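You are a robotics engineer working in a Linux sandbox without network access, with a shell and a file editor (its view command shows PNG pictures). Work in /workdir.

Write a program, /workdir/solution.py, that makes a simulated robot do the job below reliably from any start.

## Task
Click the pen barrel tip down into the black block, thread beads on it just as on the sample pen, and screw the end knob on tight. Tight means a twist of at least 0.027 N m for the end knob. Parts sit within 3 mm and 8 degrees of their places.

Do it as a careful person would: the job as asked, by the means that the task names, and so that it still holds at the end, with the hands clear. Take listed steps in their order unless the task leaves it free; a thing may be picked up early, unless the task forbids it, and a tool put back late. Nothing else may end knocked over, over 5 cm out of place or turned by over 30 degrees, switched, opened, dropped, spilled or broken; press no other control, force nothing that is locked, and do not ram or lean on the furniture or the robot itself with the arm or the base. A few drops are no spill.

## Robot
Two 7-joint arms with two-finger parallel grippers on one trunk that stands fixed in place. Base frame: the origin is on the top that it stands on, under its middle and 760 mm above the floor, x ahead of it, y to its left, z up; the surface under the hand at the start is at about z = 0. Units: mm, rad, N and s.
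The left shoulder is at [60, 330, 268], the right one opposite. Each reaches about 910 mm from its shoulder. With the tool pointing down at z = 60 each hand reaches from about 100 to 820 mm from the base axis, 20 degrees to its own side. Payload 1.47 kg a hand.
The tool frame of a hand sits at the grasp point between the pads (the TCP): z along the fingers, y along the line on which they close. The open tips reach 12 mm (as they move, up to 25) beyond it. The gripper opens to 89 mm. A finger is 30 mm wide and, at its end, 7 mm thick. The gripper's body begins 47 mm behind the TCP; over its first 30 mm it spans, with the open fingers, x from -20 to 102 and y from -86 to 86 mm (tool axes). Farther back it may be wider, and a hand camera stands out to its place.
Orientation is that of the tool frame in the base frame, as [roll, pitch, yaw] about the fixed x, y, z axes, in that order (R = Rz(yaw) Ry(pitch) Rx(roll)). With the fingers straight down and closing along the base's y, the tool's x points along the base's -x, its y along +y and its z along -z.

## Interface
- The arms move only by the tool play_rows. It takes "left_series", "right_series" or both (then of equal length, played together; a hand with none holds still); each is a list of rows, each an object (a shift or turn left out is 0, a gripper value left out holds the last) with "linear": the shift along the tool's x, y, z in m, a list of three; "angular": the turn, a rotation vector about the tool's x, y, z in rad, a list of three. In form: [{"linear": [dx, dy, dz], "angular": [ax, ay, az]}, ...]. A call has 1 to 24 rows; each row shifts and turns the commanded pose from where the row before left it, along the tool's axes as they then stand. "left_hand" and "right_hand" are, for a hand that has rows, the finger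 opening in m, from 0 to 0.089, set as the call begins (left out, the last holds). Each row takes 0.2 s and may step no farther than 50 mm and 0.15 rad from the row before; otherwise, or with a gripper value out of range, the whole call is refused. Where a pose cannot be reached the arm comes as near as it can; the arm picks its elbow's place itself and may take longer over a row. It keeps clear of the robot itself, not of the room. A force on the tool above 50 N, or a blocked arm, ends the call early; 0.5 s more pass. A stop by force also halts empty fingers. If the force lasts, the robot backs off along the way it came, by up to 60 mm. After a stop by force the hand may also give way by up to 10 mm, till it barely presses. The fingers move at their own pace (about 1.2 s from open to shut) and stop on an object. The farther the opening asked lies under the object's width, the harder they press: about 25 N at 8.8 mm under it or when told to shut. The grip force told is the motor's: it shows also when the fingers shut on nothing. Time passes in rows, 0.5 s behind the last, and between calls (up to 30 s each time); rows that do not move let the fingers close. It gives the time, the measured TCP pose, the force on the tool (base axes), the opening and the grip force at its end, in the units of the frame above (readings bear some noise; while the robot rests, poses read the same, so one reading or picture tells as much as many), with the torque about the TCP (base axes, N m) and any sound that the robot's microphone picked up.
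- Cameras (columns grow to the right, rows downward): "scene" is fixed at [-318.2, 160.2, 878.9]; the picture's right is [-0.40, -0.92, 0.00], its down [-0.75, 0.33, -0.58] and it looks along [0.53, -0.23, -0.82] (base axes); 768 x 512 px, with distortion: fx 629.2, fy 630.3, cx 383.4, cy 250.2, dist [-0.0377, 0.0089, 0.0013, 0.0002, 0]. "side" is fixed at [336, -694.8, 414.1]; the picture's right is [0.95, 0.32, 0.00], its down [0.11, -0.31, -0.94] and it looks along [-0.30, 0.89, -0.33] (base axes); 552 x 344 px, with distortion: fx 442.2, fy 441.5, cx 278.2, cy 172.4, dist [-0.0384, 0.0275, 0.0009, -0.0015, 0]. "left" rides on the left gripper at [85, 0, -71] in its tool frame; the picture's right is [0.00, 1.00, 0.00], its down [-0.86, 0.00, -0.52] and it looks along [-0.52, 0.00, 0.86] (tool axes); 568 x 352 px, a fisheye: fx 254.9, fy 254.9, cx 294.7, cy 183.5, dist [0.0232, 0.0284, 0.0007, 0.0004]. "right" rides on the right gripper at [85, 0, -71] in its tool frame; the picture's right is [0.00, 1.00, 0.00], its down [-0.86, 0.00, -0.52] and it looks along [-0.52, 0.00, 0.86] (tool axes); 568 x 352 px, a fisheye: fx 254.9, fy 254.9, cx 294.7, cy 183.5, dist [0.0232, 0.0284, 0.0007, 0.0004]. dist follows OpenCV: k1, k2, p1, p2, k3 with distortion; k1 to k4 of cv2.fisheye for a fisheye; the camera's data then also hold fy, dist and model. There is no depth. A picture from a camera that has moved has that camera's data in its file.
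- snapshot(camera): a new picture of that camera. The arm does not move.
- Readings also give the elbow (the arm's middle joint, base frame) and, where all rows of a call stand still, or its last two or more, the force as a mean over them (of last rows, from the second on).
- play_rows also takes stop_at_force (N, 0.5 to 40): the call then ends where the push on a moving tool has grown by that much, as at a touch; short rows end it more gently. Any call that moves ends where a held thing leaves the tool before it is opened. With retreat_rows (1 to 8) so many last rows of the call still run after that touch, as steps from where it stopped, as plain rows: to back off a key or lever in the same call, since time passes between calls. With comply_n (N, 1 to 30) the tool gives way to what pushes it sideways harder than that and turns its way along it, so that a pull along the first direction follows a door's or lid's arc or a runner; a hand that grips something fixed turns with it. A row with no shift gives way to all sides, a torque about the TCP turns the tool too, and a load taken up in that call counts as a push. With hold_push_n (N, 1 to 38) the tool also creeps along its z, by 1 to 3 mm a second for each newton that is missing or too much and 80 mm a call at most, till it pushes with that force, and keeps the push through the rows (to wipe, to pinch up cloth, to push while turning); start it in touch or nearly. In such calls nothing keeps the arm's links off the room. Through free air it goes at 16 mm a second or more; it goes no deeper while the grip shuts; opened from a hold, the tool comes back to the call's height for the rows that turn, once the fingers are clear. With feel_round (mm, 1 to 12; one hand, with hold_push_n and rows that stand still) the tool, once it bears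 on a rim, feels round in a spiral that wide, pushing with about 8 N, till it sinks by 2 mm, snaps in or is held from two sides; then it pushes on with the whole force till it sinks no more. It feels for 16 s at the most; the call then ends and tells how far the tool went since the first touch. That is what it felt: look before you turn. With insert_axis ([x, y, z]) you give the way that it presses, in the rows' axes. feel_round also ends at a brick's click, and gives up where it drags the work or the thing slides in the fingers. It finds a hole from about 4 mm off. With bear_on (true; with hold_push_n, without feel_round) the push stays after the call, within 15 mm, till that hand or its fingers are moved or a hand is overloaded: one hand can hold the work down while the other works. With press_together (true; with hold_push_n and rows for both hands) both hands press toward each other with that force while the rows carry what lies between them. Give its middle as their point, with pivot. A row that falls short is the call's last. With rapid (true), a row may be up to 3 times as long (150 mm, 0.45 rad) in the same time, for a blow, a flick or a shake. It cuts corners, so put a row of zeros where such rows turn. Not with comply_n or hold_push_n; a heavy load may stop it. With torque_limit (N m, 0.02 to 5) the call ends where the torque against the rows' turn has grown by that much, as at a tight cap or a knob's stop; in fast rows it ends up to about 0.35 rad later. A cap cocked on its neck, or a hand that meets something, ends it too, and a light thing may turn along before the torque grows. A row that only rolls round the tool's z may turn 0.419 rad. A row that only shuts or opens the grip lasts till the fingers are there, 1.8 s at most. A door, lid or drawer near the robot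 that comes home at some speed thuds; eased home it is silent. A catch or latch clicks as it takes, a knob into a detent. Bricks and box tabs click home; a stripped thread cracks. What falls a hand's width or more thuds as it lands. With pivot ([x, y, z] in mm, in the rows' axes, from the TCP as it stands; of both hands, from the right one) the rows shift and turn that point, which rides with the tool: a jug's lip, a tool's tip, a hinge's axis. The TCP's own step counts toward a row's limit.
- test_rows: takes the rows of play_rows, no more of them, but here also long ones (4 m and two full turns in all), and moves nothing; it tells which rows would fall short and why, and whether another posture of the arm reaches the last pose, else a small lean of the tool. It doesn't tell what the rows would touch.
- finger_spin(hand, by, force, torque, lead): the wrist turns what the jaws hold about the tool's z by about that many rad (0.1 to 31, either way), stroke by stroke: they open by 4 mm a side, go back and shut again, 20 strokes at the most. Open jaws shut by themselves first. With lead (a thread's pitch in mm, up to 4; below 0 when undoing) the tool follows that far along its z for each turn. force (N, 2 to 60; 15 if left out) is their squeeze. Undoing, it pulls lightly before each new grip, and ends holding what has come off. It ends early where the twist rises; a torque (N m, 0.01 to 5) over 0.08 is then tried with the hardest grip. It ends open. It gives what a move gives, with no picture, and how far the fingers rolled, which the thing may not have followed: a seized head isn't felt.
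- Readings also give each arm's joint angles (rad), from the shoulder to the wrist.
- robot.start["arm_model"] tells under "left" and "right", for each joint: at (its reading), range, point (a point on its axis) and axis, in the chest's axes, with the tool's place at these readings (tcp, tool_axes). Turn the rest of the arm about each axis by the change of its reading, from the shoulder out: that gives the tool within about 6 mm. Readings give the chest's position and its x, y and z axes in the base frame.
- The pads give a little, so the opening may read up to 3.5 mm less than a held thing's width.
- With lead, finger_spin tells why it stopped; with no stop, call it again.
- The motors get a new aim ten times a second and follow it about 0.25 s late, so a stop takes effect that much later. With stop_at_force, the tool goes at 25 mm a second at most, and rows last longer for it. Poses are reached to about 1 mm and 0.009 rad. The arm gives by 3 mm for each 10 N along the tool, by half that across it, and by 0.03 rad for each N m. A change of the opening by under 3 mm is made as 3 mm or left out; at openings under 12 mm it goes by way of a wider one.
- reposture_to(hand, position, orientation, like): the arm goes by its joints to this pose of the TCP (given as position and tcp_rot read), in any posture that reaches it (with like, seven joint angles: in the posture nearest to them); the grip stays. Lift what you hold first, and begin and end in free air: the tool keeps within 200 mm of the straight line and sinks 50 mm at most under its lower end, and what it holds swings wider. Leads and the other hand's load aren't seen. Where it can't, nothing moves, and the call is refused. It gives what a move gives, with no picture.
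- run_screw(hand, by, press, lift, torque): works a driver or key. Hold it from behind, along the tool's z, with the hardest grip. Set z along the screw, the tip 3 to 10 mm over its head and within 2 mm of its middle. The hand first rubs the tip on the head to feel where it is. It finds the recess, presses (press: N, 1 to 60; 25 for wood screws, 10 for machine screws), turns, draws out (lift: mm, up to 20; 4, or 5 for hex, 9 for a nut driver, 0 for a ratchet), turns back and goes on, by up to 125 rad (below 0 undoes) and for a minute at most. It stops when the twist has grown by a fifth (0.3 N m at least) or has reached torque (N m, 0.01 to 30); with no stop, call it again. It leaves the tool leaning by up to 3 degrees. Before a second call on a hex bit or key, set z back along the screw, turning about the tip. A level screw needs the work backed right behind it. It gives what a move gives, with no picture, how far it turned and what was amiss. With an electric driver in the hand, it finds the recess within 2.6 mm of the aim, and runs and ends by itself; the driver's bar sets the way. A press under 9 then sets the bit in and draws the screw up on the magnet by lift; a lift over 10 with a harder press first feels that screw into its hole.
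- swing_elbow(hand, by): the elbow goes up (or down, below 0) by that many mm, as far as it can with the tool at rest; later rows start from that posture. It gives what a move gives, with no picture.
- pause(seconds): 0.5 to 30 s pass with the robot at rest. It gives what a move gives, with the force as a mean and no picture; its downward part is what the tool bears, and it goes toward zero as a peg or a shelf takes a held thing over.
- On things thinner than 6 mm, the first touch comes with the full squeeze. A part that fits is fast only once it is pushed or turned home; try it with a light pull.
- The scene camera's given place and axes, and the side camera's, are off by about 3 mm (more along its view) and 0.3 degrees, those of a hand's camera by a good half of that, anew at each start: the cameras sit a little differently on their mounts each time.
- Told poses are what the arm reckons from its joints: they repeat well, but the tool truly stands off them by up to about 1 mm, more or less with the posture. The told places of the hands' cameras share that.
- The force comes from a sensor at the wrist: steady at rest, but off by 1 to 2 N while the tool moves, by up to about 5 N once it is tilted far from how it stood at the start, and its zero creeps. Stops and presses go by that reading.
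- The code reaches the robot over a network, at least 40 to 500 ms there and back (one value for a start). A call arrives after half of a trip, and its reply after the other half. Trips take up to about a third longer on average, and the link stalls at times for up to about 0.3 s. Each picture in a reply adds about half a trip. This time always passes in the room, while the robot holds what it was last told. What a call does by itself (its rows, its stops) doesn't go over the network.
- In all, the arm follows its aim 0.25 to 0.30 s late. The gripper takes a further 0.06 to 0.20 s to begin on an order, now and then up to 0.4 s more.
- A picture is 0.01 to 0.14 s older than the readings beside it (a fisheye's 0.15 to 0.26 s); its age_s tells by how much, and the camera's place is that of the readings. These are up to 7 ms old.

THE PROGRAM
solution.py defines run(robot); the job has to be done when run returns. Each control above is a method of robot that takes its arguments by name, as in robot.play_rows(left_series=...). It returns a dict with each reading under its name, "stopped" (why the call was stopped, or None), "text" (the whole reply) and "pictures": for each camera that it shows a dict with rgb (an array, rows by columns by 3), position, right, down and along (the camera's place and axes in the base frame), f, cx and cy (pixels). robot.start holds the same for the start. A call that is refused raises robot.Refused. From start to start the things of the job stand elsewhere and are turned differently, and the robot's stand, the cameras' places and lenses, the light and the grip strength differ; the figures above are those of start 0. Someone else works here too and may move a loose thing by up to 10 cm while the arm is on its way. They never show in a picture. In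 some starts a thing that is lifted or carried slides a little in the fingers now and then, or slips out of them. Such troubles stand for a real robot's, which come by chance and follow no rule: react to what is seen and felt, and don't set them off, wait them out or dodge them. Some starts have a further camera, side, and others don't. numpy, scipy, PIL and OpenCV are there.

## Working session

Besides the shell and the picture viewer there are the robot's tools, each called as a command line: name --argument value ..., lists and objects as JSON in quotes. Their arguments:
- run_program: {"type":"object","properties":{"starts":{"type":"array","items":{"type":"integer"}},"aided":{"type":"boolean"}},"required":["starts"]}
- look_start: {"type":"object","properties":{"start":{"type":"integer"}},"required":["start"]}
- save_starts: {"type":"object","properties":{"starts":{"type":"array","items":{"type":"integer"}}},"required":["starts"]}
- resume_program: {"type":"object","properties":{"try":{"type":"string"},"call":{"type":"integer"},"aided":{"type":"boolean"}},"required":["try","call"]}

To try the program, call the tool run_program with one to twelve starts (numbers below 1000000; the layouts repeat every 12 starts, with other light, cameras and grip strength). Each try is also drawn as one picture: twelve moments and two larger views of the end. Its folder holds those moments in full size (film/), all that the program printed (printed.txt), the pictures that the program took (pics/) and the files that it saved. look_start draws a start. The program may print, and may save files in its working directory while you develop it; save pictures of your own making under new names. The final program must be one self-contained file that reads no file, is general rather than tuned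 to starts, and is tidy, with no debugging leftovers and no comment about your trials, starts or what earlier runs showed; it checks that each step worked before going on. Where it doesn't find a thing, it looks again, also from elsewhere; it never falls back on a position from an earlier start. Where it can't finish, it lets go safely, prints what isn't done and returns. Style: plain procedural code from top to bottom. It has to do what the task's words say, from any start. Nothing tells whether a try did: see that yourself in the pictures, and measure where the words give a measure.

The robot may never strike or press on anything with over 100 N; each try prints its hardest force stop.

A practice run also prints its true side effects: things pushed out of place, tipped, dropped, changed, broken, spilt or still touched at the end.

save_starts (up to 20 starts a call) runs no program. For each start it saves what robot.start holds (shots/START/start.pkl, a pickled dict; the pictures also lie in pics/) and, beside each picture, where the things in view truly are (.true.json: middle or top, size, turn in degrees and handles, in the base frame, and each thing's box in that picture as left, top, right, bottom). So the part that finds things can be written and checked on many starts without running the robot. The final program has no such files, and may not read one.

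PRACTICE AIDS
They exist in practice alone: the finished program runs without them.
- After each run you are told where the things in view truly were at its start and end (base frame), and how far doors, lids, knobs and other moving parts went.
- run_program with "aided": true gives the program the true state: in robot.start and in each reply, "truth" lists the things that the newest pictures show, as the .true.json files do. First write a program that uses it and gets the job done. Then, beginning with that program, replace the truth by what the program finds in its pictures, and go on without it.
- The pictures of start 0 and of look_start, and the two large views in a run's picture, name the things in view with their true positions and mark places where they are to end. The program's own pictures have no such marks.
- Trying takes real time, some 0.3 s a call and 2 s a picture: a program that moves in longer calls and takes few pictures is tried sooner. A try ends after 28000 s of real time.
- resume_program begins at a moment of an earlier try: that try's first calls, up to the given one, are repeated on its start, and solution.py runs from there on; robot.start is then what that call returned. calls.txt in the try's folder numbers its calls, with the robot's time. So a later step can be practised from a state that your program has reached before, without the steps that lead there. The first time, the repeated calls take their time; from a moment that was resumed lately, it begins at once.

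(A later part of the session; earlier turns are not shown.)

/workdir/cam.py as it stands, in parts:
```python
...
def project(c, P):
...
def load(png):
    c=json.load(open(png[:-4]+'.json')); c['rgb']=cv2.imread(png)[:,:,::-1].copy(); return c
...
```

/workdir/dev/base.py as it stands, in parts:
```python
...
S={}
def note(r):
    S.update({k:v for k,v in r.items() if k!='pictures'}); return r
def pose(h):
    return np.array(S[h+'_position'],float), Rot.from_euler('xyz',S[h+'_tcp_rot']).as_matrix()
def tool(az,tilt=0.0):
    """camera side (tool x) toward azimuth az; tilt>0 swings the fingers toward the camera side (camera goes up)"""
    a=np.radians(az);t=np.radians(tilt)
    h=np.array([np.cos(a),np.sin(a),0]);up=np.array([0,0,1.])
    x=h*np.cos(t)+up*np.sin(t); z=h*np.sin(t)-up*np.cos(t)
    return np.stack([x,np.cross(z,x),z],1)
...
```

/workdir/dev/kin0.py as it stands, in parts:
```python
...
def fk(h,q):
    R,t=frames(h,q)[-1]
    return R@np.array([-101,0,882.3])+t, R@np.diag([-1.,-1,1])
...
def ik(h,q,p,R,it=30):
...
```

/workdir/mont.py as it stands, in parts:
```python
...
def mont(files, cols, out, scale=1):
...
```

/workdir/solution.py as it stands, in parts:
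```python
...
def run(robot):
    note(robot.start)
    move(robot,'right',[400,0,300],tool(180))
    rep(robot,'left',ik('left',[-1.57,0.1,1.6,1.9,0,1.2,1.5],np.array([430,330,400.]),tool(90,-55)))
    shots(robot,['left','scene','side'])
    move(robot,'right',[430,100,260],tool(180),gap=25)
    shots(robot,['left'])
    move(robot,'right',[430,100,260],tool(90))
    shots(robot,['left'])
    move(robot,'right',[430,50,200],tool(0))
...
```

View /workdir/v/a.png

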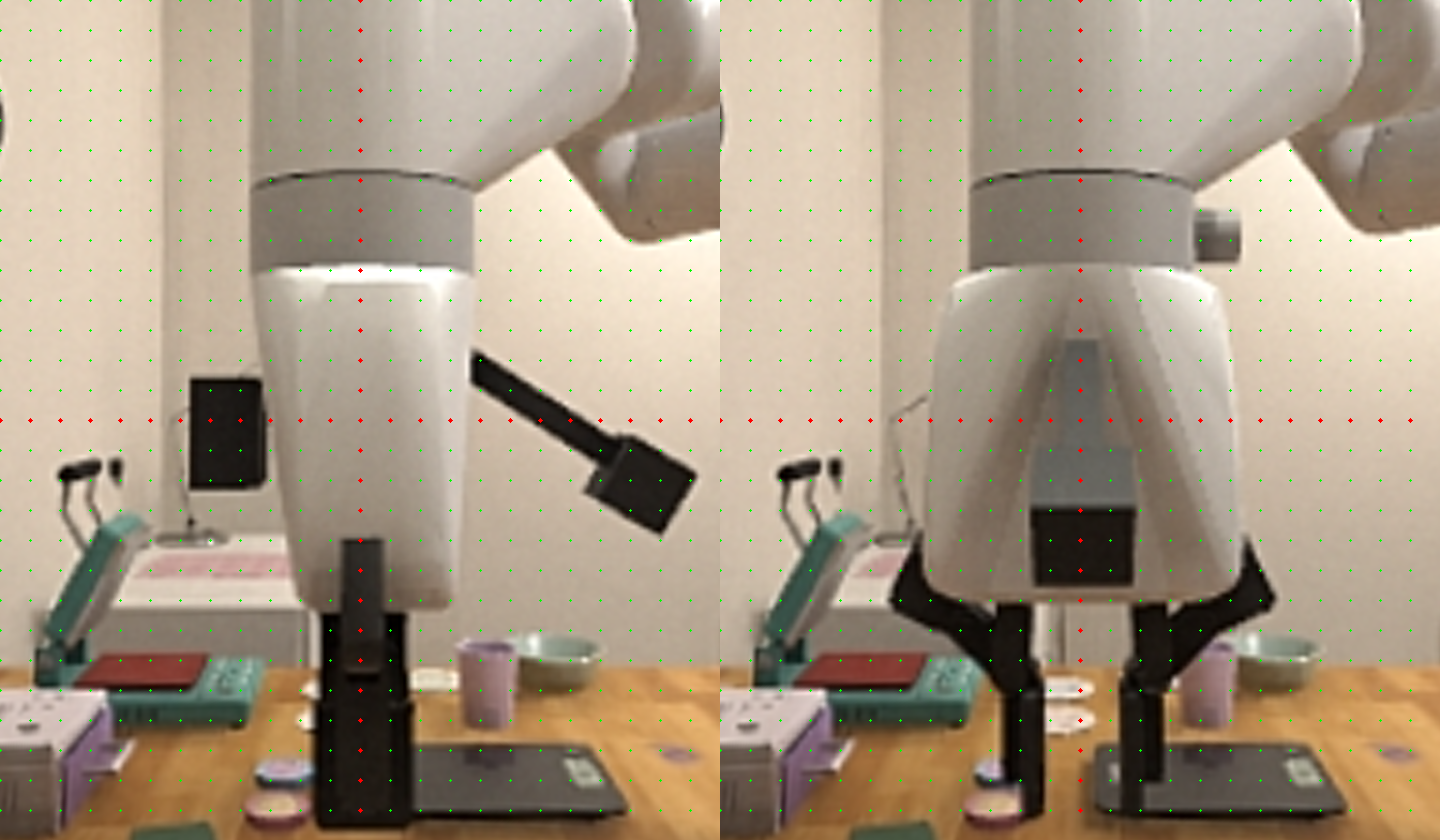

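View /workdir/v/b.png

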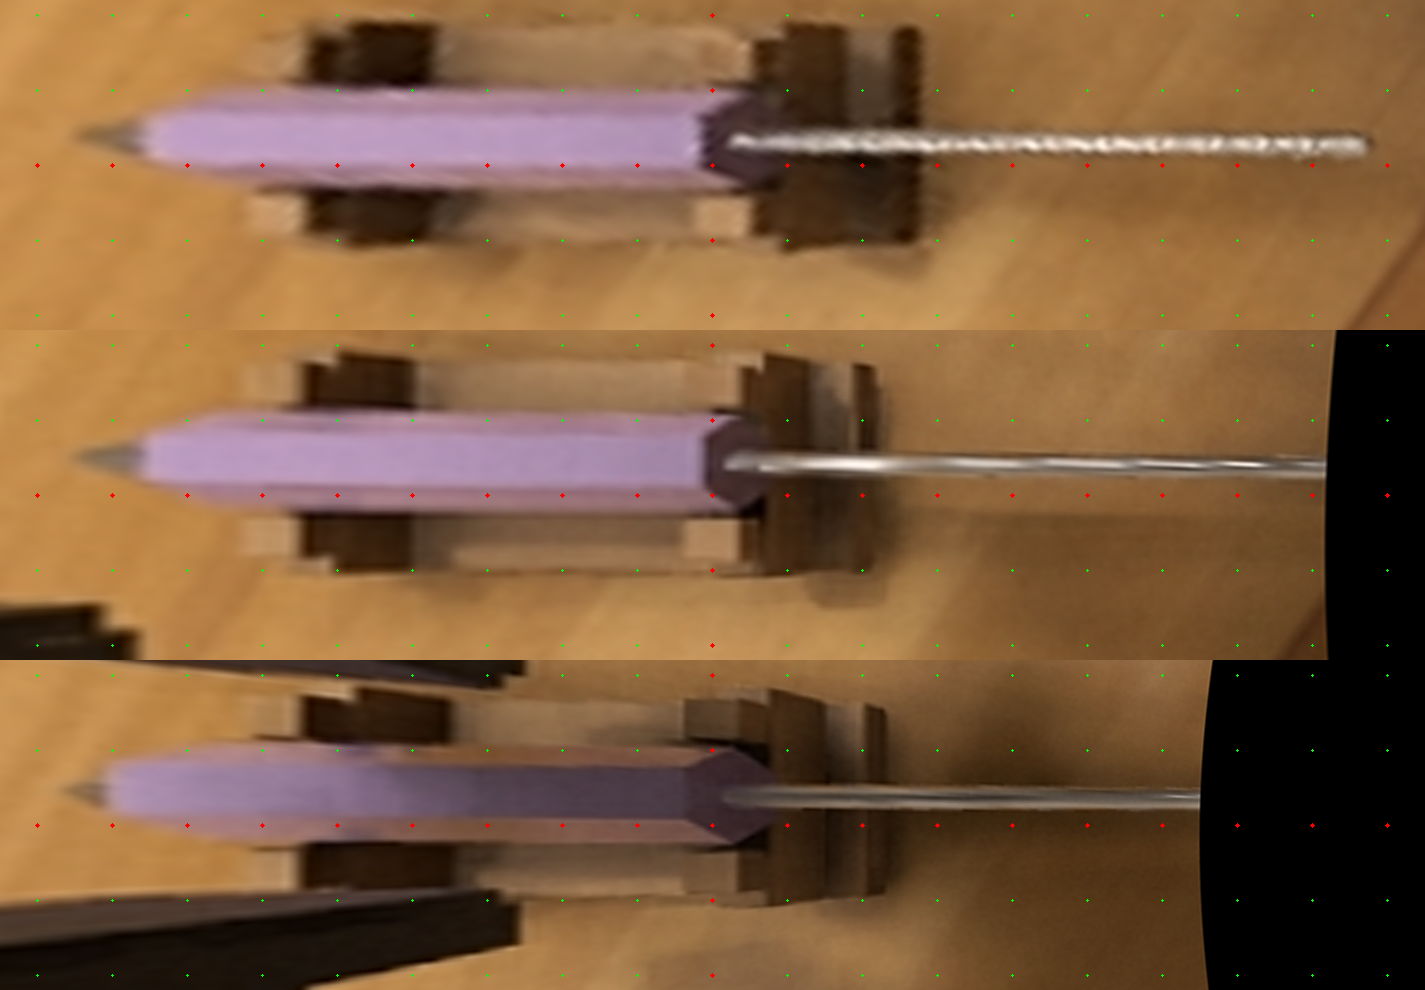

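View /workdir/v/c.png

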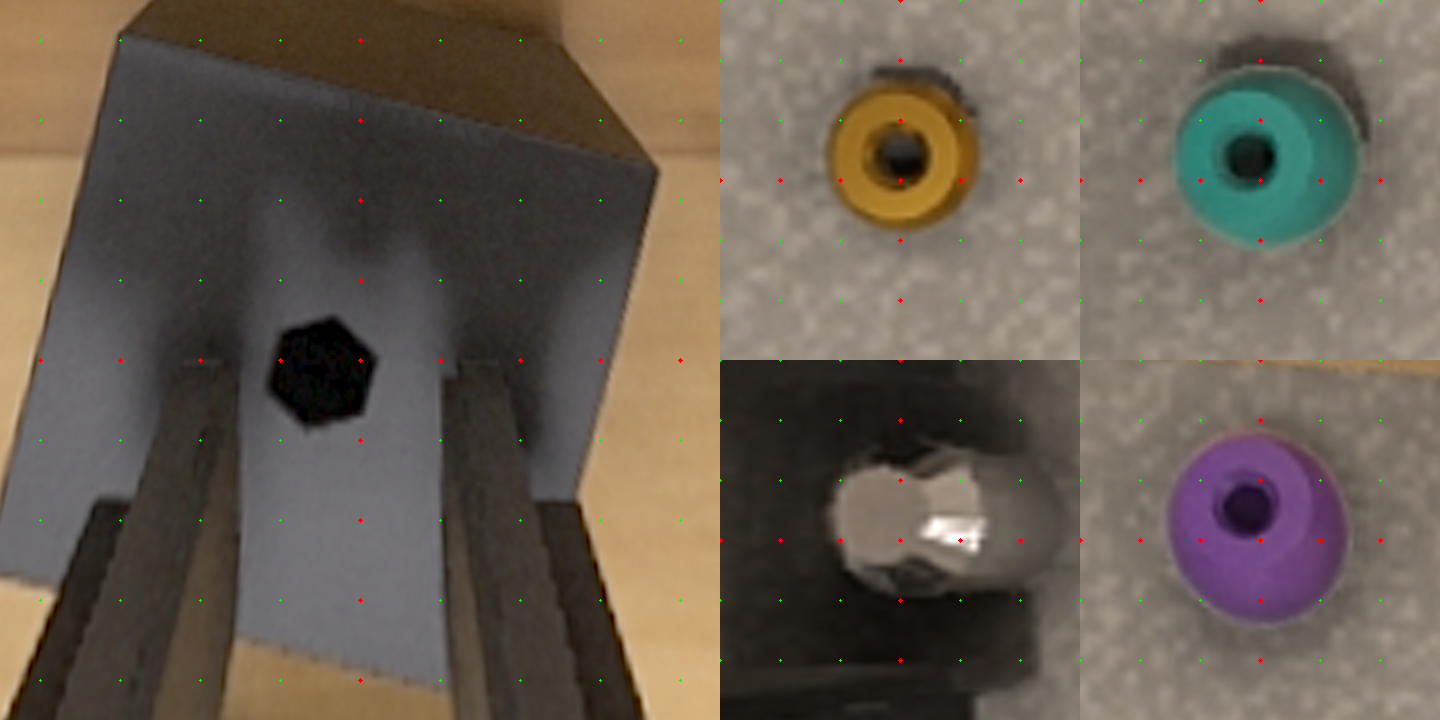

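```bash
cd /workdir; cat > dev/e4.py <<'E'
def rep(robot,h,q):
    p,R=fk(h,q)
    try:
        r=note(robot.reposture_to(hand=h,position=list(map(float,p)),orientation=Rot.from_matrix(R).as_euler('xyz').tolist(),like=list(map(float,q))))
        print('rep',h,S[h+'_position'],S[h+'_joint angles'],np.array(q),S['time_s'],r['stopped'])
    except robot.Refused as e: print('refused',e)
def probe(robot,h,way):
    p0,R0=pose(h);rows=[]
    for p,R in way:
        p=np.array(p,float)
        rows.append({'linear':(R0.T@(p-p0)/1000).tolist(),'angular':Rot.from_matrix(R0.T@R).as_rotvec().tolist()});p0,R0=p,R
    return robot.test_rows(**{h+'_series':rows})['text'][:230]
def run(robot):
    note(robot.start)
    rep(robot,'left',[-1.57,0.1,0.6,1.9,0,1.2,1.5])
    rep(robot,'right',ik('right',[1.0,0.3,0.5,1.6,0,1.2,1.5],np.array([150,120,280.]),tool(0)))
    for az,t in [(-90,0),(-90,-10),(-90,-20),(-90,-30),(-90,-40),(-60,0),(-60,-20),(-30,0),(0,0),(30,0),(60,0),(90,0),(90,15),(90,25),(90,35),(60,25)]:
        R=tool(az,t); tip=lambda x,y,z: np.array([x,y,z])-25*R[:,2]
        z=7+15*abs(np.sin(np.radians(t)))
        print('BASE',az,t,probe(robot,'right',[(tip(60,160,250),R),(tip(60,160,z),R),(tip(60,280,z),R)]))
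    for az,t in [(-90,-20),(-90,-30),(0,0),(30,0),(60,0),(90,0),(90,-10),(90,-20),(90,-30),(45,-20)]:
        R=tool(az,t); tip=lambda x,y,z: np.array([x,y,z])-25*R[:,2]
        z=7+15*abs(np.sin(np.radians(t)))
        print('MAST',az,t,probe(robot,'right',[(tip(60,160,250),R),(tip(40,160,z),R),(tip(0,150,z),R),(tip(0,50,z),R)]))
    rep(robot,'right',[-1.57,0.1,0.6,1.9,0,1.2,1.5])
    rep(robot,'left',ik('left',[1.0,-0.4,0.3,2.3,0,1.2,1.5],np.array([150,80,280.]),tool(0)))
    for az,t in [(0,0),(30,0),(60,0),(90,0),(90,-10),(90,-20),(90,-30),(45,-20)]:
        R=tool(az,t); tip=lambda x,y,z: np.array([x,y,z])-25*R[:,2]
        z=7+15*abs(np.sin(np.radians(t)))
        print('L MAST',az,t,probe(robot,'left',[(tip(120,100,250),R),(tip(100,110,z),R),(tip(0,125,z),R),(tip(0,50,z),R)]))
    for az,t in [(-90,0),(-90,-20),(-90,-30),(-90,-40),(0,0),(90,0),(90,25),(90,35)]:
        R=tool(az,t); tip=lambda x,y,z: np.array([x,y,z])-25*R[:,2]
        z=7+15*abs(np.sin(np.radians(t)))
        print('L BASE',az,t,probe(robot,'left',[(tip(150,100,250),R),(tip(150,100,z),R),(tip(60,160,z),R),(tip(60,280,z),R)]))
E
cat dev/base.py dev/kin0.py dev/e4.py > solution.py; sed -i "s/^    note(robot.start)/    note(robot.start); note(robot.play_rows(left_series=[{}],right_series=[{}],left_hand=0.022,right_hand=0.022))/" solution.py
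```

```text
(no output)
```

run_program --starts '[0]'

```text
start 0: the program ran to its end; ended at 35 s after 47 calls; force stops 0; side effects: none; picture: runs/005_start0/film.png
truly, at the start (base frame, mm): steel pen block middle [164.0, 2.0, 24.0], turned -104.0 degrees; round bead middle [79.0, 159.0, 12.0], turned -94.0 degrees; spacer bead middle [42.0, 246.0, 9.0], turned -94.0 degrees; round bead middle [125.0, 198.0, 12.0], turned -94.0 degrees; spacer bead middle [33.0, 121.0, 9.0], turned -94.0 degrees; round bead middle [85.0, 243.0, 12.0], turned -94.0 degrees; spacer bead middle [122.0, 156.0, 9.0], turned -94.0 degrees; round bead middle [39.0, 204.0, 12.0], turned -94.0 degrees; spacer bead middle [76.0, 118.0, 9.0], turned -94.0 degrees; round bead middle [118.0, 114.0, 12.0], turned -94.0 degrees; pen barrel middle [93.0, -114.0, 20.0], turned -144.0 degrees; end knob middle [82.0, 201.0, 13.0], turned -94.0 degrees; beaded pen middle [481.0, 70.0, 13.0], turned -108.0 degrees; mesh gift bag middle [499.0, 43.0, 1.0], turned -90.0 degrees; rainbow slider bag middle [550.0, 50.0, 7.0], turned -90.0 degrees; satin pouch middle [461.0, 30.0, 2.0], turned -90.0 degrees
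truly, at the end (base frame, mm): steel pen block middle [164.0, 2.0, 24.0], turned -104.0 degrees; round bead middle [79.0, 159.0, 12.0], turned -94.0 degrees; spacer bead middle [42.0, 246.0, 9.0], turned -94.0 degrees; round bead middle [125.0, 198.0, 12.0], turned -94.0 degrees; spacer bead middle [33.0, 121.0, 9.0], turned -94.0 degrees; round bead middle [85.0, 243.0, 12.0], turned -94.0 degrees; spacer bead middle [122.0, 156.0, 9.0], turned -94.0 degrees; round bead middle [39.0, 204.0, 12.0], turned -94.0 degrees; spacer bead middle [76.0, 117.0, 9.0], turned -94.0 degrees; round bead middle [118.0, 114.0, 12.0], turned -94.0 degrees; pen barrel middle [93.0, -114.0, 20.0], turned -144.0 degrees; end knob middle [82.0, 201.0, 13.0], turned -94.0 degrees; sample pen middle [202.0, 140.0, 100.0], turned -90.0 degrees; sample stand middle [203.0, 140.0, 24.0], turned -90.0 degrees; postal scale tare button middle [224.0, -565.0, 19.0], slid to -0.0 (shut 0.0, open 2.0); bead board middle [80.0, 180.0, 3.0], turned -94.0 degrees
truly, parts that move: mailer lid turns from 0 (shut) to 115 (open) degrees: 105 at the start, 105 to 105 on the way, 105 at the end; stapler arm turns from 0 (shut) to 9 (open) degrees: -0 at the start, -0 to -0 on the way, -0 at the end; postal scale tare button slides from 0 (shut) to 2 (open) mm: -0 at the start, -0 to -0 on the way, -0 at the end
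osture reaches the last pose from here)
L MAST 60 0 left hand would fall short: row 4 (row 4: the arm would meet the robot's body; short by 26.0 mm and 0.0 rad; no clear posture reaches the last pose from here)
L MAST 90 0 left hand would fall short: row 3, 4 (row 3: the arm would meet the robot's body; short by 15.0 mm and 0.0 rad; no clear posture reaches the last pose from here)
L MAST 90 -10 left hand would fall short: row 2, 3, 4 (row 2: the arm would meet the robot's body; short by 72.0 mm and 0.0 rad; no clear posture reaches the last pose from here)
L MAST 90 -20 left hand would fall short: row 2, 3, 4 (row 2: the arm would meet the robot's body; short by 130.0 mm and 0.0 rad; no clear posture reaches the last pose from here)
L MAST 90 -30 left hand would fall short: row 2, 3, 4 (row 2: the arm would meet the robot's body; short by 172.0 mm and 0.0 rad; no clear posture reaches the last pose from here)
L MAST 45 -20 left hand would fall short: row 3, 4 (row 3: the arm would meet the robot's body; short by 84.0 mm and 0.0 rad; no clear posture reaches the last pose from here)
L BASE -90 0 left hand would fall short: row 3, 4 (row 3: joint 4 at its end (1 is at the shoulder); short by 5.0 mm and 0.0 rad; no clear posture reaches the last pose from here)
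L BASE -90 -20 left hand would fall short: row 4 (row 4: the arm would meet the robot's body; short by 33.0 mm and 0.0 rad; no clear posture reaches the last pose from here)
L BASE -90 -30 left hand would fall short: row 4 (row 4: the arm would meet the robot's body; short by 26.0 mm and 0.0 rad; no clear posture reaches the last pose from here)
L BASE -90 -40 left hand would fall short: row 3, 4 (row 3: the arm would meet the robot's body; short by 9.0 mm and 0.0 rad; no clear posture reaches the last pose from here)
L BASE 0 0 left hand would fall short: row 3, 4 (row 3: joint 4 at its end (1 is at the shoulder); short by 9.0 mm and 0.0 rad; no clear posture reaches the last pose from here)
L BASE 90 0 left hand would fall short: row 3, 4 (row 3: the arm would meet the robot's body; short by 59.0 mm and 0.0 rad; no clear posture reaches the last pose from here)
L BASE 90 25 left hand would fall short: row 4 (row 4: the arm would meet the robot's body; short by 78.0 mm and 0.0 rad; no clear posture reaches the last pose from here)
L BASE 90 35 left hand would fall short: row 4 (row 4: the arm would meet the robot's body; short by 59.0 mm and 0.0 rad; no clear posture reaches the last pose from here)
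```

```bash
cd /workdir; cat $(ls -d runs/*|tail -1)/printed.txt | sed 's/would fall short//; s/the arm would meet//; s/reaches the last pose//' | cut -c1-200
```

```text
rep left [335.5, 732.4, 240.0] [-1.592, 0.106, 0.621, 1.894, -0.003, 1.206, 1.501] [-1.57  0.1   0.6   1.9   0.    1.2   1.5 ] 4.3 None
rep right [149.9, 120.0, 279.9] [0.904, -0.072, 0.454, 1.962, 0.035, 1.244, 1.342] [ 0.88 -0.07  0.47  1.96  0.03  1.24  1.35] 9.6 None
BASE -90 0 right hand : row 3 (row 3:  the robot's body; short by 120.0 mm and 0.0 rad; no clear posture  from here)
BASE -90 -10 right hand : row 3 (row 3:  the robot's body; short by 59.0 mm and 0.0 rad; no clear posture  from here)
BASE -90 -20 right hand : row 2, 3 (row 2:  the robot's body; short by 58.0 mm and 0.0 rad; no clear posture  from here)
BASE -90 -30 right hand : row 2, 3 (row 2: joint 7 at its end (1 is at the shoulder); short by 91.0 mm and 0.0 rad; no clear posture  from here)
BASE -90 -40 right hand : row 2, 3 (row 2: joint 7 at its end (1 is at the shoulder); short by 102.0 mm and 0.0 rad; no clear posture  from here)
BASE -60 0 right hand : row 3 (row 3:  the robot's body; short by 73.0 mm and 0.0 rad; no clear posture  from here)
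BASE -60 -20 right hand : row 3 (row 3:  the robot's body; short by 35.0 mm and 0.0 rad; no clear posture  from here)
BASE -30 0 right hand : row 3 (row 3:  the robot's body; short by 74.0 mm and 0.0 rad; no clear posture  from here)
BASE 0 0 right hand : row 3 (row 3:  the other arm; short by 80.0 mm and 0.0 rad; no clear posture  from here)
BASE 30 0 right hand : row 3 (row 3:  the robot's body; short by 77.0 mm and 0.0 rad; no clear posture  from here)
BASE 60 0 right hand : row 3 (row 3:  the robot's body; short by 99.0 mm and 0.0 rad; no clear posture  from here)
BASE 90 0 right hand : row 2, 3 (row 2:  the other arm; short by 187.0 mm and 0.0 rad; no clear posture  from here)
BASE 90 15 right hand : row 3 (row 3:  the robot's body; short by 93.0 mm and 0.0 rad; no clear posture  from here)
BASE 90 25 right hand : row 3 (row 3:  the robot's body; short by 68.0 mm and 0.0 rad; no clear posture  from here)
BASE 90 35 right hand : row 3 (row 3:  the robot's body; short by 44.0 mm and 0.0 rad; no clear posture  from here)
BASE 60 25 right hand : row 3 (row 3:  the robot's body; short by 60.0 mm and 0.0 rad; no clear posture  from here)
MAST -90 -20 right hand : row 2, 3, 4 (row 2:  the robot's body; short by 70.0 mm and 0.0 rad; no clear posture  from here)
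MAST -90 -30 right hand : row 2, 3, 4 (row 2: joint 7 at its end (1 is at the shoulder); short by 92.0 mm and 0.0 rad; no clear posture  from here)
MAST 0 0 right hand : row 4 (row 4:  the robot's body; short by 46.0 mm and 0.0 rad; no clear posture  from here)
MAST 30 0 right hand : row 4 (row 4:  the robot's body; short by 45.0 mm and 0.0 rad; no clear posture  from here)
MAST 60 0 right hand : row 4 (row 4:  the robot's body; short by 47.0 mm and 0.0 rad; no clear posture  from here)
MAST 90 0 right hand : row 2, 3, 4 (row 2:  the other arm; short by 187.0 mm and 0.0 rad; no clear posture  from here)
MAST 90 -10 right hand : row 2, 3, 4 (row 2:  the other arm; short by 225.0 mm and 0.0 rad; no clear posture  from here)
MAST 90 -20 right hand : row 1, 2, 3, 4 (row 1:  the other arm; short by 8.0 mm and 0.122 rad; no clear posture  from here)
MAST 90 -30 right hand : row 1, 2, 3, 4 (row 1:  the other arm; short by 32.0 mm and 0.506 rad; no clear posture  from here)
MAST 45 -20 right hand : row 4 (row 4:  the robot's body; short by 23.0 mm and 0.0 rad; no clear posture  from here)
rep right [334.8, -731.7, 239.9] [-1.546, 0.094, 0.571, 1.904, 0.007, 1.196, 1.494] [-1.57  0.1   0.6   1.9   0.    1.2   1.5 ] 24.3 None
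rep left [149.5, 80.0, 279.6] [1.021, -0.764, 0.154, 2.52, 0.105, 1.377, 1.112] [ 1.06 -0.76  0.12  2.52  0.08  1.38  1.13] 28.4 None
L MAST 0 0 left hand : row 4 (row 4:  the robot's body; short by 46.0 mm and 0.0 rad; no clear posture  from here)
L MAST 30 0 left hand : row 4 (row 4:  the robot's body; short by 32.0 mm and 0.0 rad; no clear posture  from here)
L MAST 60 0 left hand : row 4 (row 4:  the robot's body; short by 26.0 mm and 0.0 rad; no clear posture  from here)
L MAST 90 0 left hand : row 3, 4 (row 3:  the robot's body; short by 15.0 mm and 0.0 rad; no clear posture  from here)
L MAST 90 -10 left hand : row 2, 3, 4 (row 2:  the robot's body; short by 72.0 mm and 0.0 rad; no clear posture  from here)
L MAST 90 -20 left hand : row 2, 3, 4 (row 2:  the robot's body; short by 130.0 mm and 0.0 rad; no clear posture  from here)
L MAST 90 -30 left hand : row 2, 3, 4 (row 2:  the robot's body; short by 172.0 mm and 0.0 rad; no clear posture  from here)
L MAST 45 -20 left hand : row 3, 4 (row 3:  the robot's body; short by 84.0 mm and 0.0 rad; no clear posture  from here)
L BASE -90 0 left hand : row 3, 4 (row 3: joint 4 at its end (1 is at the shoulder); short by 5.0 mm and 0.0 rad; no clear posture  from here)
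L BASE -90 -20 left hand : row 4 (row 4:  the robot's body; short by 33.0 mm and 0.0 rad; no clear posture  from here)
L BASE -90 -30 left hand : row 4 (row 4:  the robot's body; short by 26.0 mm and 0.0 rad; no clear posture  from here)
L BASE -90 -40 left hand : row 3, 4 (row 3:  the robot's body; short by 9.0 mm and 0.0 rad; no clear posture  from here)
L BASE 0 0 left hand : row 3, 4 (row 3: joint 4 at its end (1 is at the shoulder); short by 9.0 mm and 0.0 rad; no clear posture  from here)
L BASE 90 0 left hand : row 3, 4 (row 3:  the robot's body; short by 59.0 mm and 0.0 rad; no clear posture  from here)
L BASE 90 25 left hand : row 4 (row 4:  the robot's body; short by 78.0 mm and 0.0 rad; no clear posture  from here)
L BASE 90 35 left hand : row 4 (row 4:  the robot's body; short by 59.0 mm and 0.0 rad; no clear posture  from here)
```

```bash
cd /workdir; mkdir -p src; cat > src/a_head.py <<'E'
"""Assemble a beaded pen: seat the barrel in the block, thread the beads as on the sample, screw the knob on.

Lengths are in mm and in the base frame unless a name says otherwise; azimuths and leans are in degrees.
"""
import cv2
import numpy as np
from scipy import ndimage
from scipy.optimize import least_squares, minimize
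from scipy.spatial.transform import Rotation

UP = np.array([0.0, 0.0, 1.0])
OTHER = {"left": "right", "right": "left"}
SIDE = {"left": 1.0, "right": -1.0}


class Trouble(Exception):
    """A step cannot be done."""


E
cat > src/b_kin.py <<'E'
# ---------------------------------------------------------------- arm geometry

# Joint places of the right arm stretched straight up, from its shoulder; the left arm is its mirror image.
JOINTS = np.array([[0, 0, 0], [0, 0, 0], [0, 0, 293], [52.5, 0, 293],
                   [-25, 0, 635.5], [-25, 0, 635.5], [-101, 0, 732.5]])
TCP_STRETCHED = np.array([-101, 0, 882.3])
JOINT_LOW = np.array([-3.054, -2.024, -3.054, -0.052, -3.054, -1.658, -3.054])
JOINT_HIGH = np.array([3.054, 2.059, 3.054, 3.159, 3.054, 3.106, 3.054])
TIP = 25.0  # how far the nearly shut fingers reach past the TCP

# Balls that cover the links: link, x, y, z, radius.
LINK_BALLS = np.array([
    [1, 0, 0, -110, 44], [1, 0, -10, -60, 45], [1, 0, -22, 0, 46],
    [2, 0, 25, 0, 47], [2, 0, 76, 0, 48], [2, 0, 78, 55, 48], [2, 0, 76, 108, 48], [2, 0, 38, 108, 47],
    [2, 0, 0, 108, 48], [2, 0, 0, 150, 47],
    [3, 0, 0, 190, 47], [3, 12, 5, 240, 47], [3, 52.5, 15, 293, 46],
    [4, 52.5, -30, 293, 44], [4, 52.5, -72, 293, 42], [4, 25, -72, 335, 42], [4, -10, -68, 380, 42],
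    [4, -25, -30, 400, 42], [4, -25, 0, 410, 42], [4, -25, 0, 450, 40],
    [5, -25, 0, 490, 40], [5, -25, -20, 525, 40], [5, -25, -55, 560, 36], [5, -25, -68, 600, 34],
    [5, -25, -62, 635.5, 38],
    [6, -25, -15, 635.5, 40], [6, -25, 12, 635.5, 38], [6, -63, 0, 630, 42], [6, -101, 0, 625, 40],
    [6, -65, 0, 665, 38], [6, -101, 0, 665, 39], [6, -101, 0, 700, 39]])
# Balls that cover the gripper and its camera, in the tool frame: x, y, z, radius.
HAND_BALLS = np.array(
    [[0, 0, -160, 39], [0, 47, -163, 10], [0, -47, -163, 10], [0, 16, -125, 37], [0, -16, -125, 37],
     [2, 20, -95, 33], [2, -20, -95, 33], [5, 26, -64, 28], [5, -26, -64, 28], [5, 0, -64, 27],
     [-40, 0, -88, 21], [-40, 0, -104, 21], [93, 0, -78, 21], [70, 0, -98, 10], [52, 0, -110, 10]], float)


def hand_balls(gap):
    """The gripper's balls with the fingers at this opening."""
    half = gap / 2
    back = 12 * (gap / 89) ** 2
    knuckle = 50 + 0.3 * gap
    one = [[0, knuckle, -42, 9], [0, half + 26, -25, 11], [0, half + 10, -25, 14]]
    one += [[x, half + 7, z - back, 8] for x in (-8, 8) for z in (-4, 7)]
    one += [[x, half + 3.5, TIP - 4 - back, 4.5] for x in (-11, 0, 11)]
    one = np.array(one, float)
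    return np.vstack([HAND_BALLS, one, one * [1, -1, 1, 1]])


def link_frames(hand, q):
    """Rotation and shift of each link against the stretched arm, for joint angles of shape (..., 7)."""
    q = np.asarray(q, float)
    rot = np.broadcast_to(np.eye(3), q.shape[:-1] + (3, 3))
    shift = np.broadcast_to([60, 330 * SIDE[hand], 268.0], q.shape[:-1] + (3,))
    rots, shifts = [rot], [shift]
    for i in range(7):
        c, s = np.cos(q[..., i]), np.sin(q[..., i])
        turn = np.zeros(rot.shape)
        if i % 2 == 0:
            s = -SIDE[hand] * s
            turn[..., 0, 0], turn[..., 0, 1], turn[..., 1, 0], turn[..., 1, 1], turn[..., 2, 2] = c, -s, s, c, 1
        else:
            turn[..., 0, 0], turn[..., 0, 2], turn[..., 2, 0], turn[..., 2, 2], turn[..., 1, 1] = c, s, -s, c, 1
        new = rot @ turn
        shift = shift + (rot - new) @ JOINTS[i]
        rot = new
        rots.append(rot)
        shifts.append(shift)
    return np.stack(rots, -3), np.stack(shifts, -2)


def tool_pose(hand, q):
    rots, shifts = link_frames(hand, q)
    return rots[..., 7, :, :] @ TCP_STRETCHED + shifts[..., 7, :], rots[..., 7, :, :] * [-1, -1, 1]


def solve_joints(hand, q, place, axes, rounds=25):
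    """The joint angles nearest to q that give a tool pose, as the arm itself picks them, and the miss in mm."""
    q = np.array(q, float)
    spin = np.array([[0, 0, -SIDE[hand]] if i % 2 == 0 else [0, 1, 0] for i in range(7)])
    for _ in range(rounds + 1):
        rots, shifts = link_frames(hand, q)
        at = rots[..., 7, :, :] @ TCP_STRETCHED + shifts[..., 7, :]
        twist = axes @ np.swapaxes(rots[..., 7, :, :] * [-1, -1, 1], -1, -2)
        turn = Rotation.from_matrix(twist.reshape(-1, 3, 3)).as_rotvec().reshape(at.shape)
        error = np.concatenate([(place - at) / 300, turn], -1)
        miss = 300 * np.linalg.norm(error, axis=-1)
        if miss.max() < 0.05:
            break
        axis = np.einsum("...jab,jb->...ja", rots[..., :7, :, :], spin)
        point = np.einsum("...jab,jb->...ja", rots[..., :7, :, :], JOINTS) + shifts[..., :7, :]
        columns = np.concatenate([np.cross(axis, at[..., None, :] - point) / 300, axis], -1)
        gram = np.swapaxes(columns, -1, -2) @ columns + 1e-4 * np.eye(6)
        step = (columns @ np.linalg.solve(gram, error[..., None]))[..., 0]
        q += step / np.maximum(1, np.abs(step).max(-1, keepdims=True) / 0.3)
    return q, miss


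def arm_balls(hand, q, gap, load=None):
    """Centres and radii of the balls of an arm, its gripper and what it holds."""
    rots, shifts = link_frames(hand, q)
    link = LINK_BALLS[:, 0].astype(int)
    local = LINK_BALLS[:, 1:4] * [1, -SIDE[hand], 1]
    arm = np.einsum("...nab,nb->...na", rots[..., link, :, :], local) + shifts[..., link, :]
    tool = hand_balls(gap) if load is None else np.vstack([hand_balls(gap), load])
    held = np.einsum("...ab,nb->...na", rots[..., 7, :, :], tool[:, :3] * [-1, -1, 1] + TCP_STRETCHED)
    return np.concatenate([arm, held + shifts[..., 7:, :]], -2), np.concatenate([LINK_BALLS[:, 4], tool[:, 3]])


def post_distance(points, at, radius, top):
    """Distance from points to an upright cylinder that stands on the table."""
    out = np.hypot(points[..., 0] - at[0], points[..., 1] - at[1]) - radius
    over = points[..., 2] - top
    return np.hypot(np.maximum(out, 0), np.maximum(over, 0)) + np.minimum(np.maximum(out, over), 0)


def box_distance(points, middle, half, yaw=0.0):
    d = np.abs((points - middle) @ about_z(yaw)) - half
    return np.linalg.norm(np.maximum(d, 0), axis=-1) + np.minimum(d.max(-1), 0)


def trunk_distance(points):
    """Distance from points to the mast, with its plate and foot, and to the feet of the arms."""
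    lean = np.array([-0.235, 0, 0.972])
    d = points - [0, 0, 112]
    pole = np.linalg.norm(d - np.maximum(d @ lean, 0)[..., None] * lean, axis=-1) - 22
    parts = [pole, box_distance(points, [-20, 0, 102], [92, 28, 11]), post_distance(points, (0, 0), 51, 52),
             post_distance(points, (0, 0), 42, 92)]
    for y in (330, -330):
        parts.append(post_distance(points, (60, y), np.interp(points[..., 2], [10, 155], [63, 45]), 155))
        parts.append(box_distance(points, [0, y, 25], [40, 30, 25]))
    return np.min(parts, 0)


def about_z(degrees):
    return Rotation.from_euler("z", degrees, degrees=True).as_matrix()


def heading(degrees):
    return np.array([np.cos(np.radians(degrees)), np.sin(np.radians(degrees)), 0.0])


def azimuth(v):
    return np.degrees(np.arctan2(v[1], v[0]))


def tool_axes(toward, lean=0.0):
    """Fingers down, the camera's side toward an azimuth, the hand leaning over to that side."""
    c, s = np.cos(np.radians(lean)), np.sin(np.radians(lean))
    x, z = heading(toward) * c - UP * s, -heading(toward) * s - UP * c
    return np.stack([x, np.cross(z, x), z], 1)


E
cat > dev/ov.py <<'E'
import sys; sys.path[:0]=['.','dev']
from cam import *; from mont import mont
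exec(open('src/a_head.py').read()+open('src/b_kin.py').read())
def ov(c,qs,sc=1.5,gap=25):
    im=cv2.resize(c['rgb'][:,:,::-1],None,fx=sc,fy=sc,interpolation=cv2.INTER_CUBIC)
    for h,q in qs.items():
        for s,r in zip(*arm_balls(h,q,gap)):
            d=s-c['position']; L=np.linalg.norm(d); d/=L
            if d@c['along']<0.5: continue
            u=np.cross(d,[0,0,1]);u/=np.linalg.norm(u);v=np.cross(d,u)
            a=np.linspace(0,6.283,30)[:,None]
            cv2.polylines(im,[((project(c,s+r*(np.cos(a)*u+np.sin(a)*v))+.5)*sc).astype(np.int32)],False,(0,200,0),1)
    return im
E
python3 - <<'E'
import sys; sys.path[:0]=['.','dev']
from ov import *
P='runs/004_start0/pics/'
ims=[ov(load(P+'013_left.png'),{'right':[0.81, 0.225, -0.012, 1.84, 0.007, 1.075, 0.792]},2)[100:,200:900],
 ov(load(P+'040_scene.png'),{'right':[-0.726, -0.588, 2.18, 2.03, 0.644, 0.86, 2.658],'left':[-1.611, 0.105, 0.642, 1.899, -0.007, 1.203, 1.504]},1.1),
 ov(load(P+'024_side.png'),{'right':[1.038, -0.239, 0.278, 2.656, 0.094, 0.721, 1.243]},1.5),
 ov(load(P+'023_scene.png'),{'right':[1.038, -0.239, 0.278, 2.656, 0.094, 0.721, 1.243]},1.1),
 ]
mont(ims,2,'v/a.png',0.85)
E
```

```text
(no output)
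```

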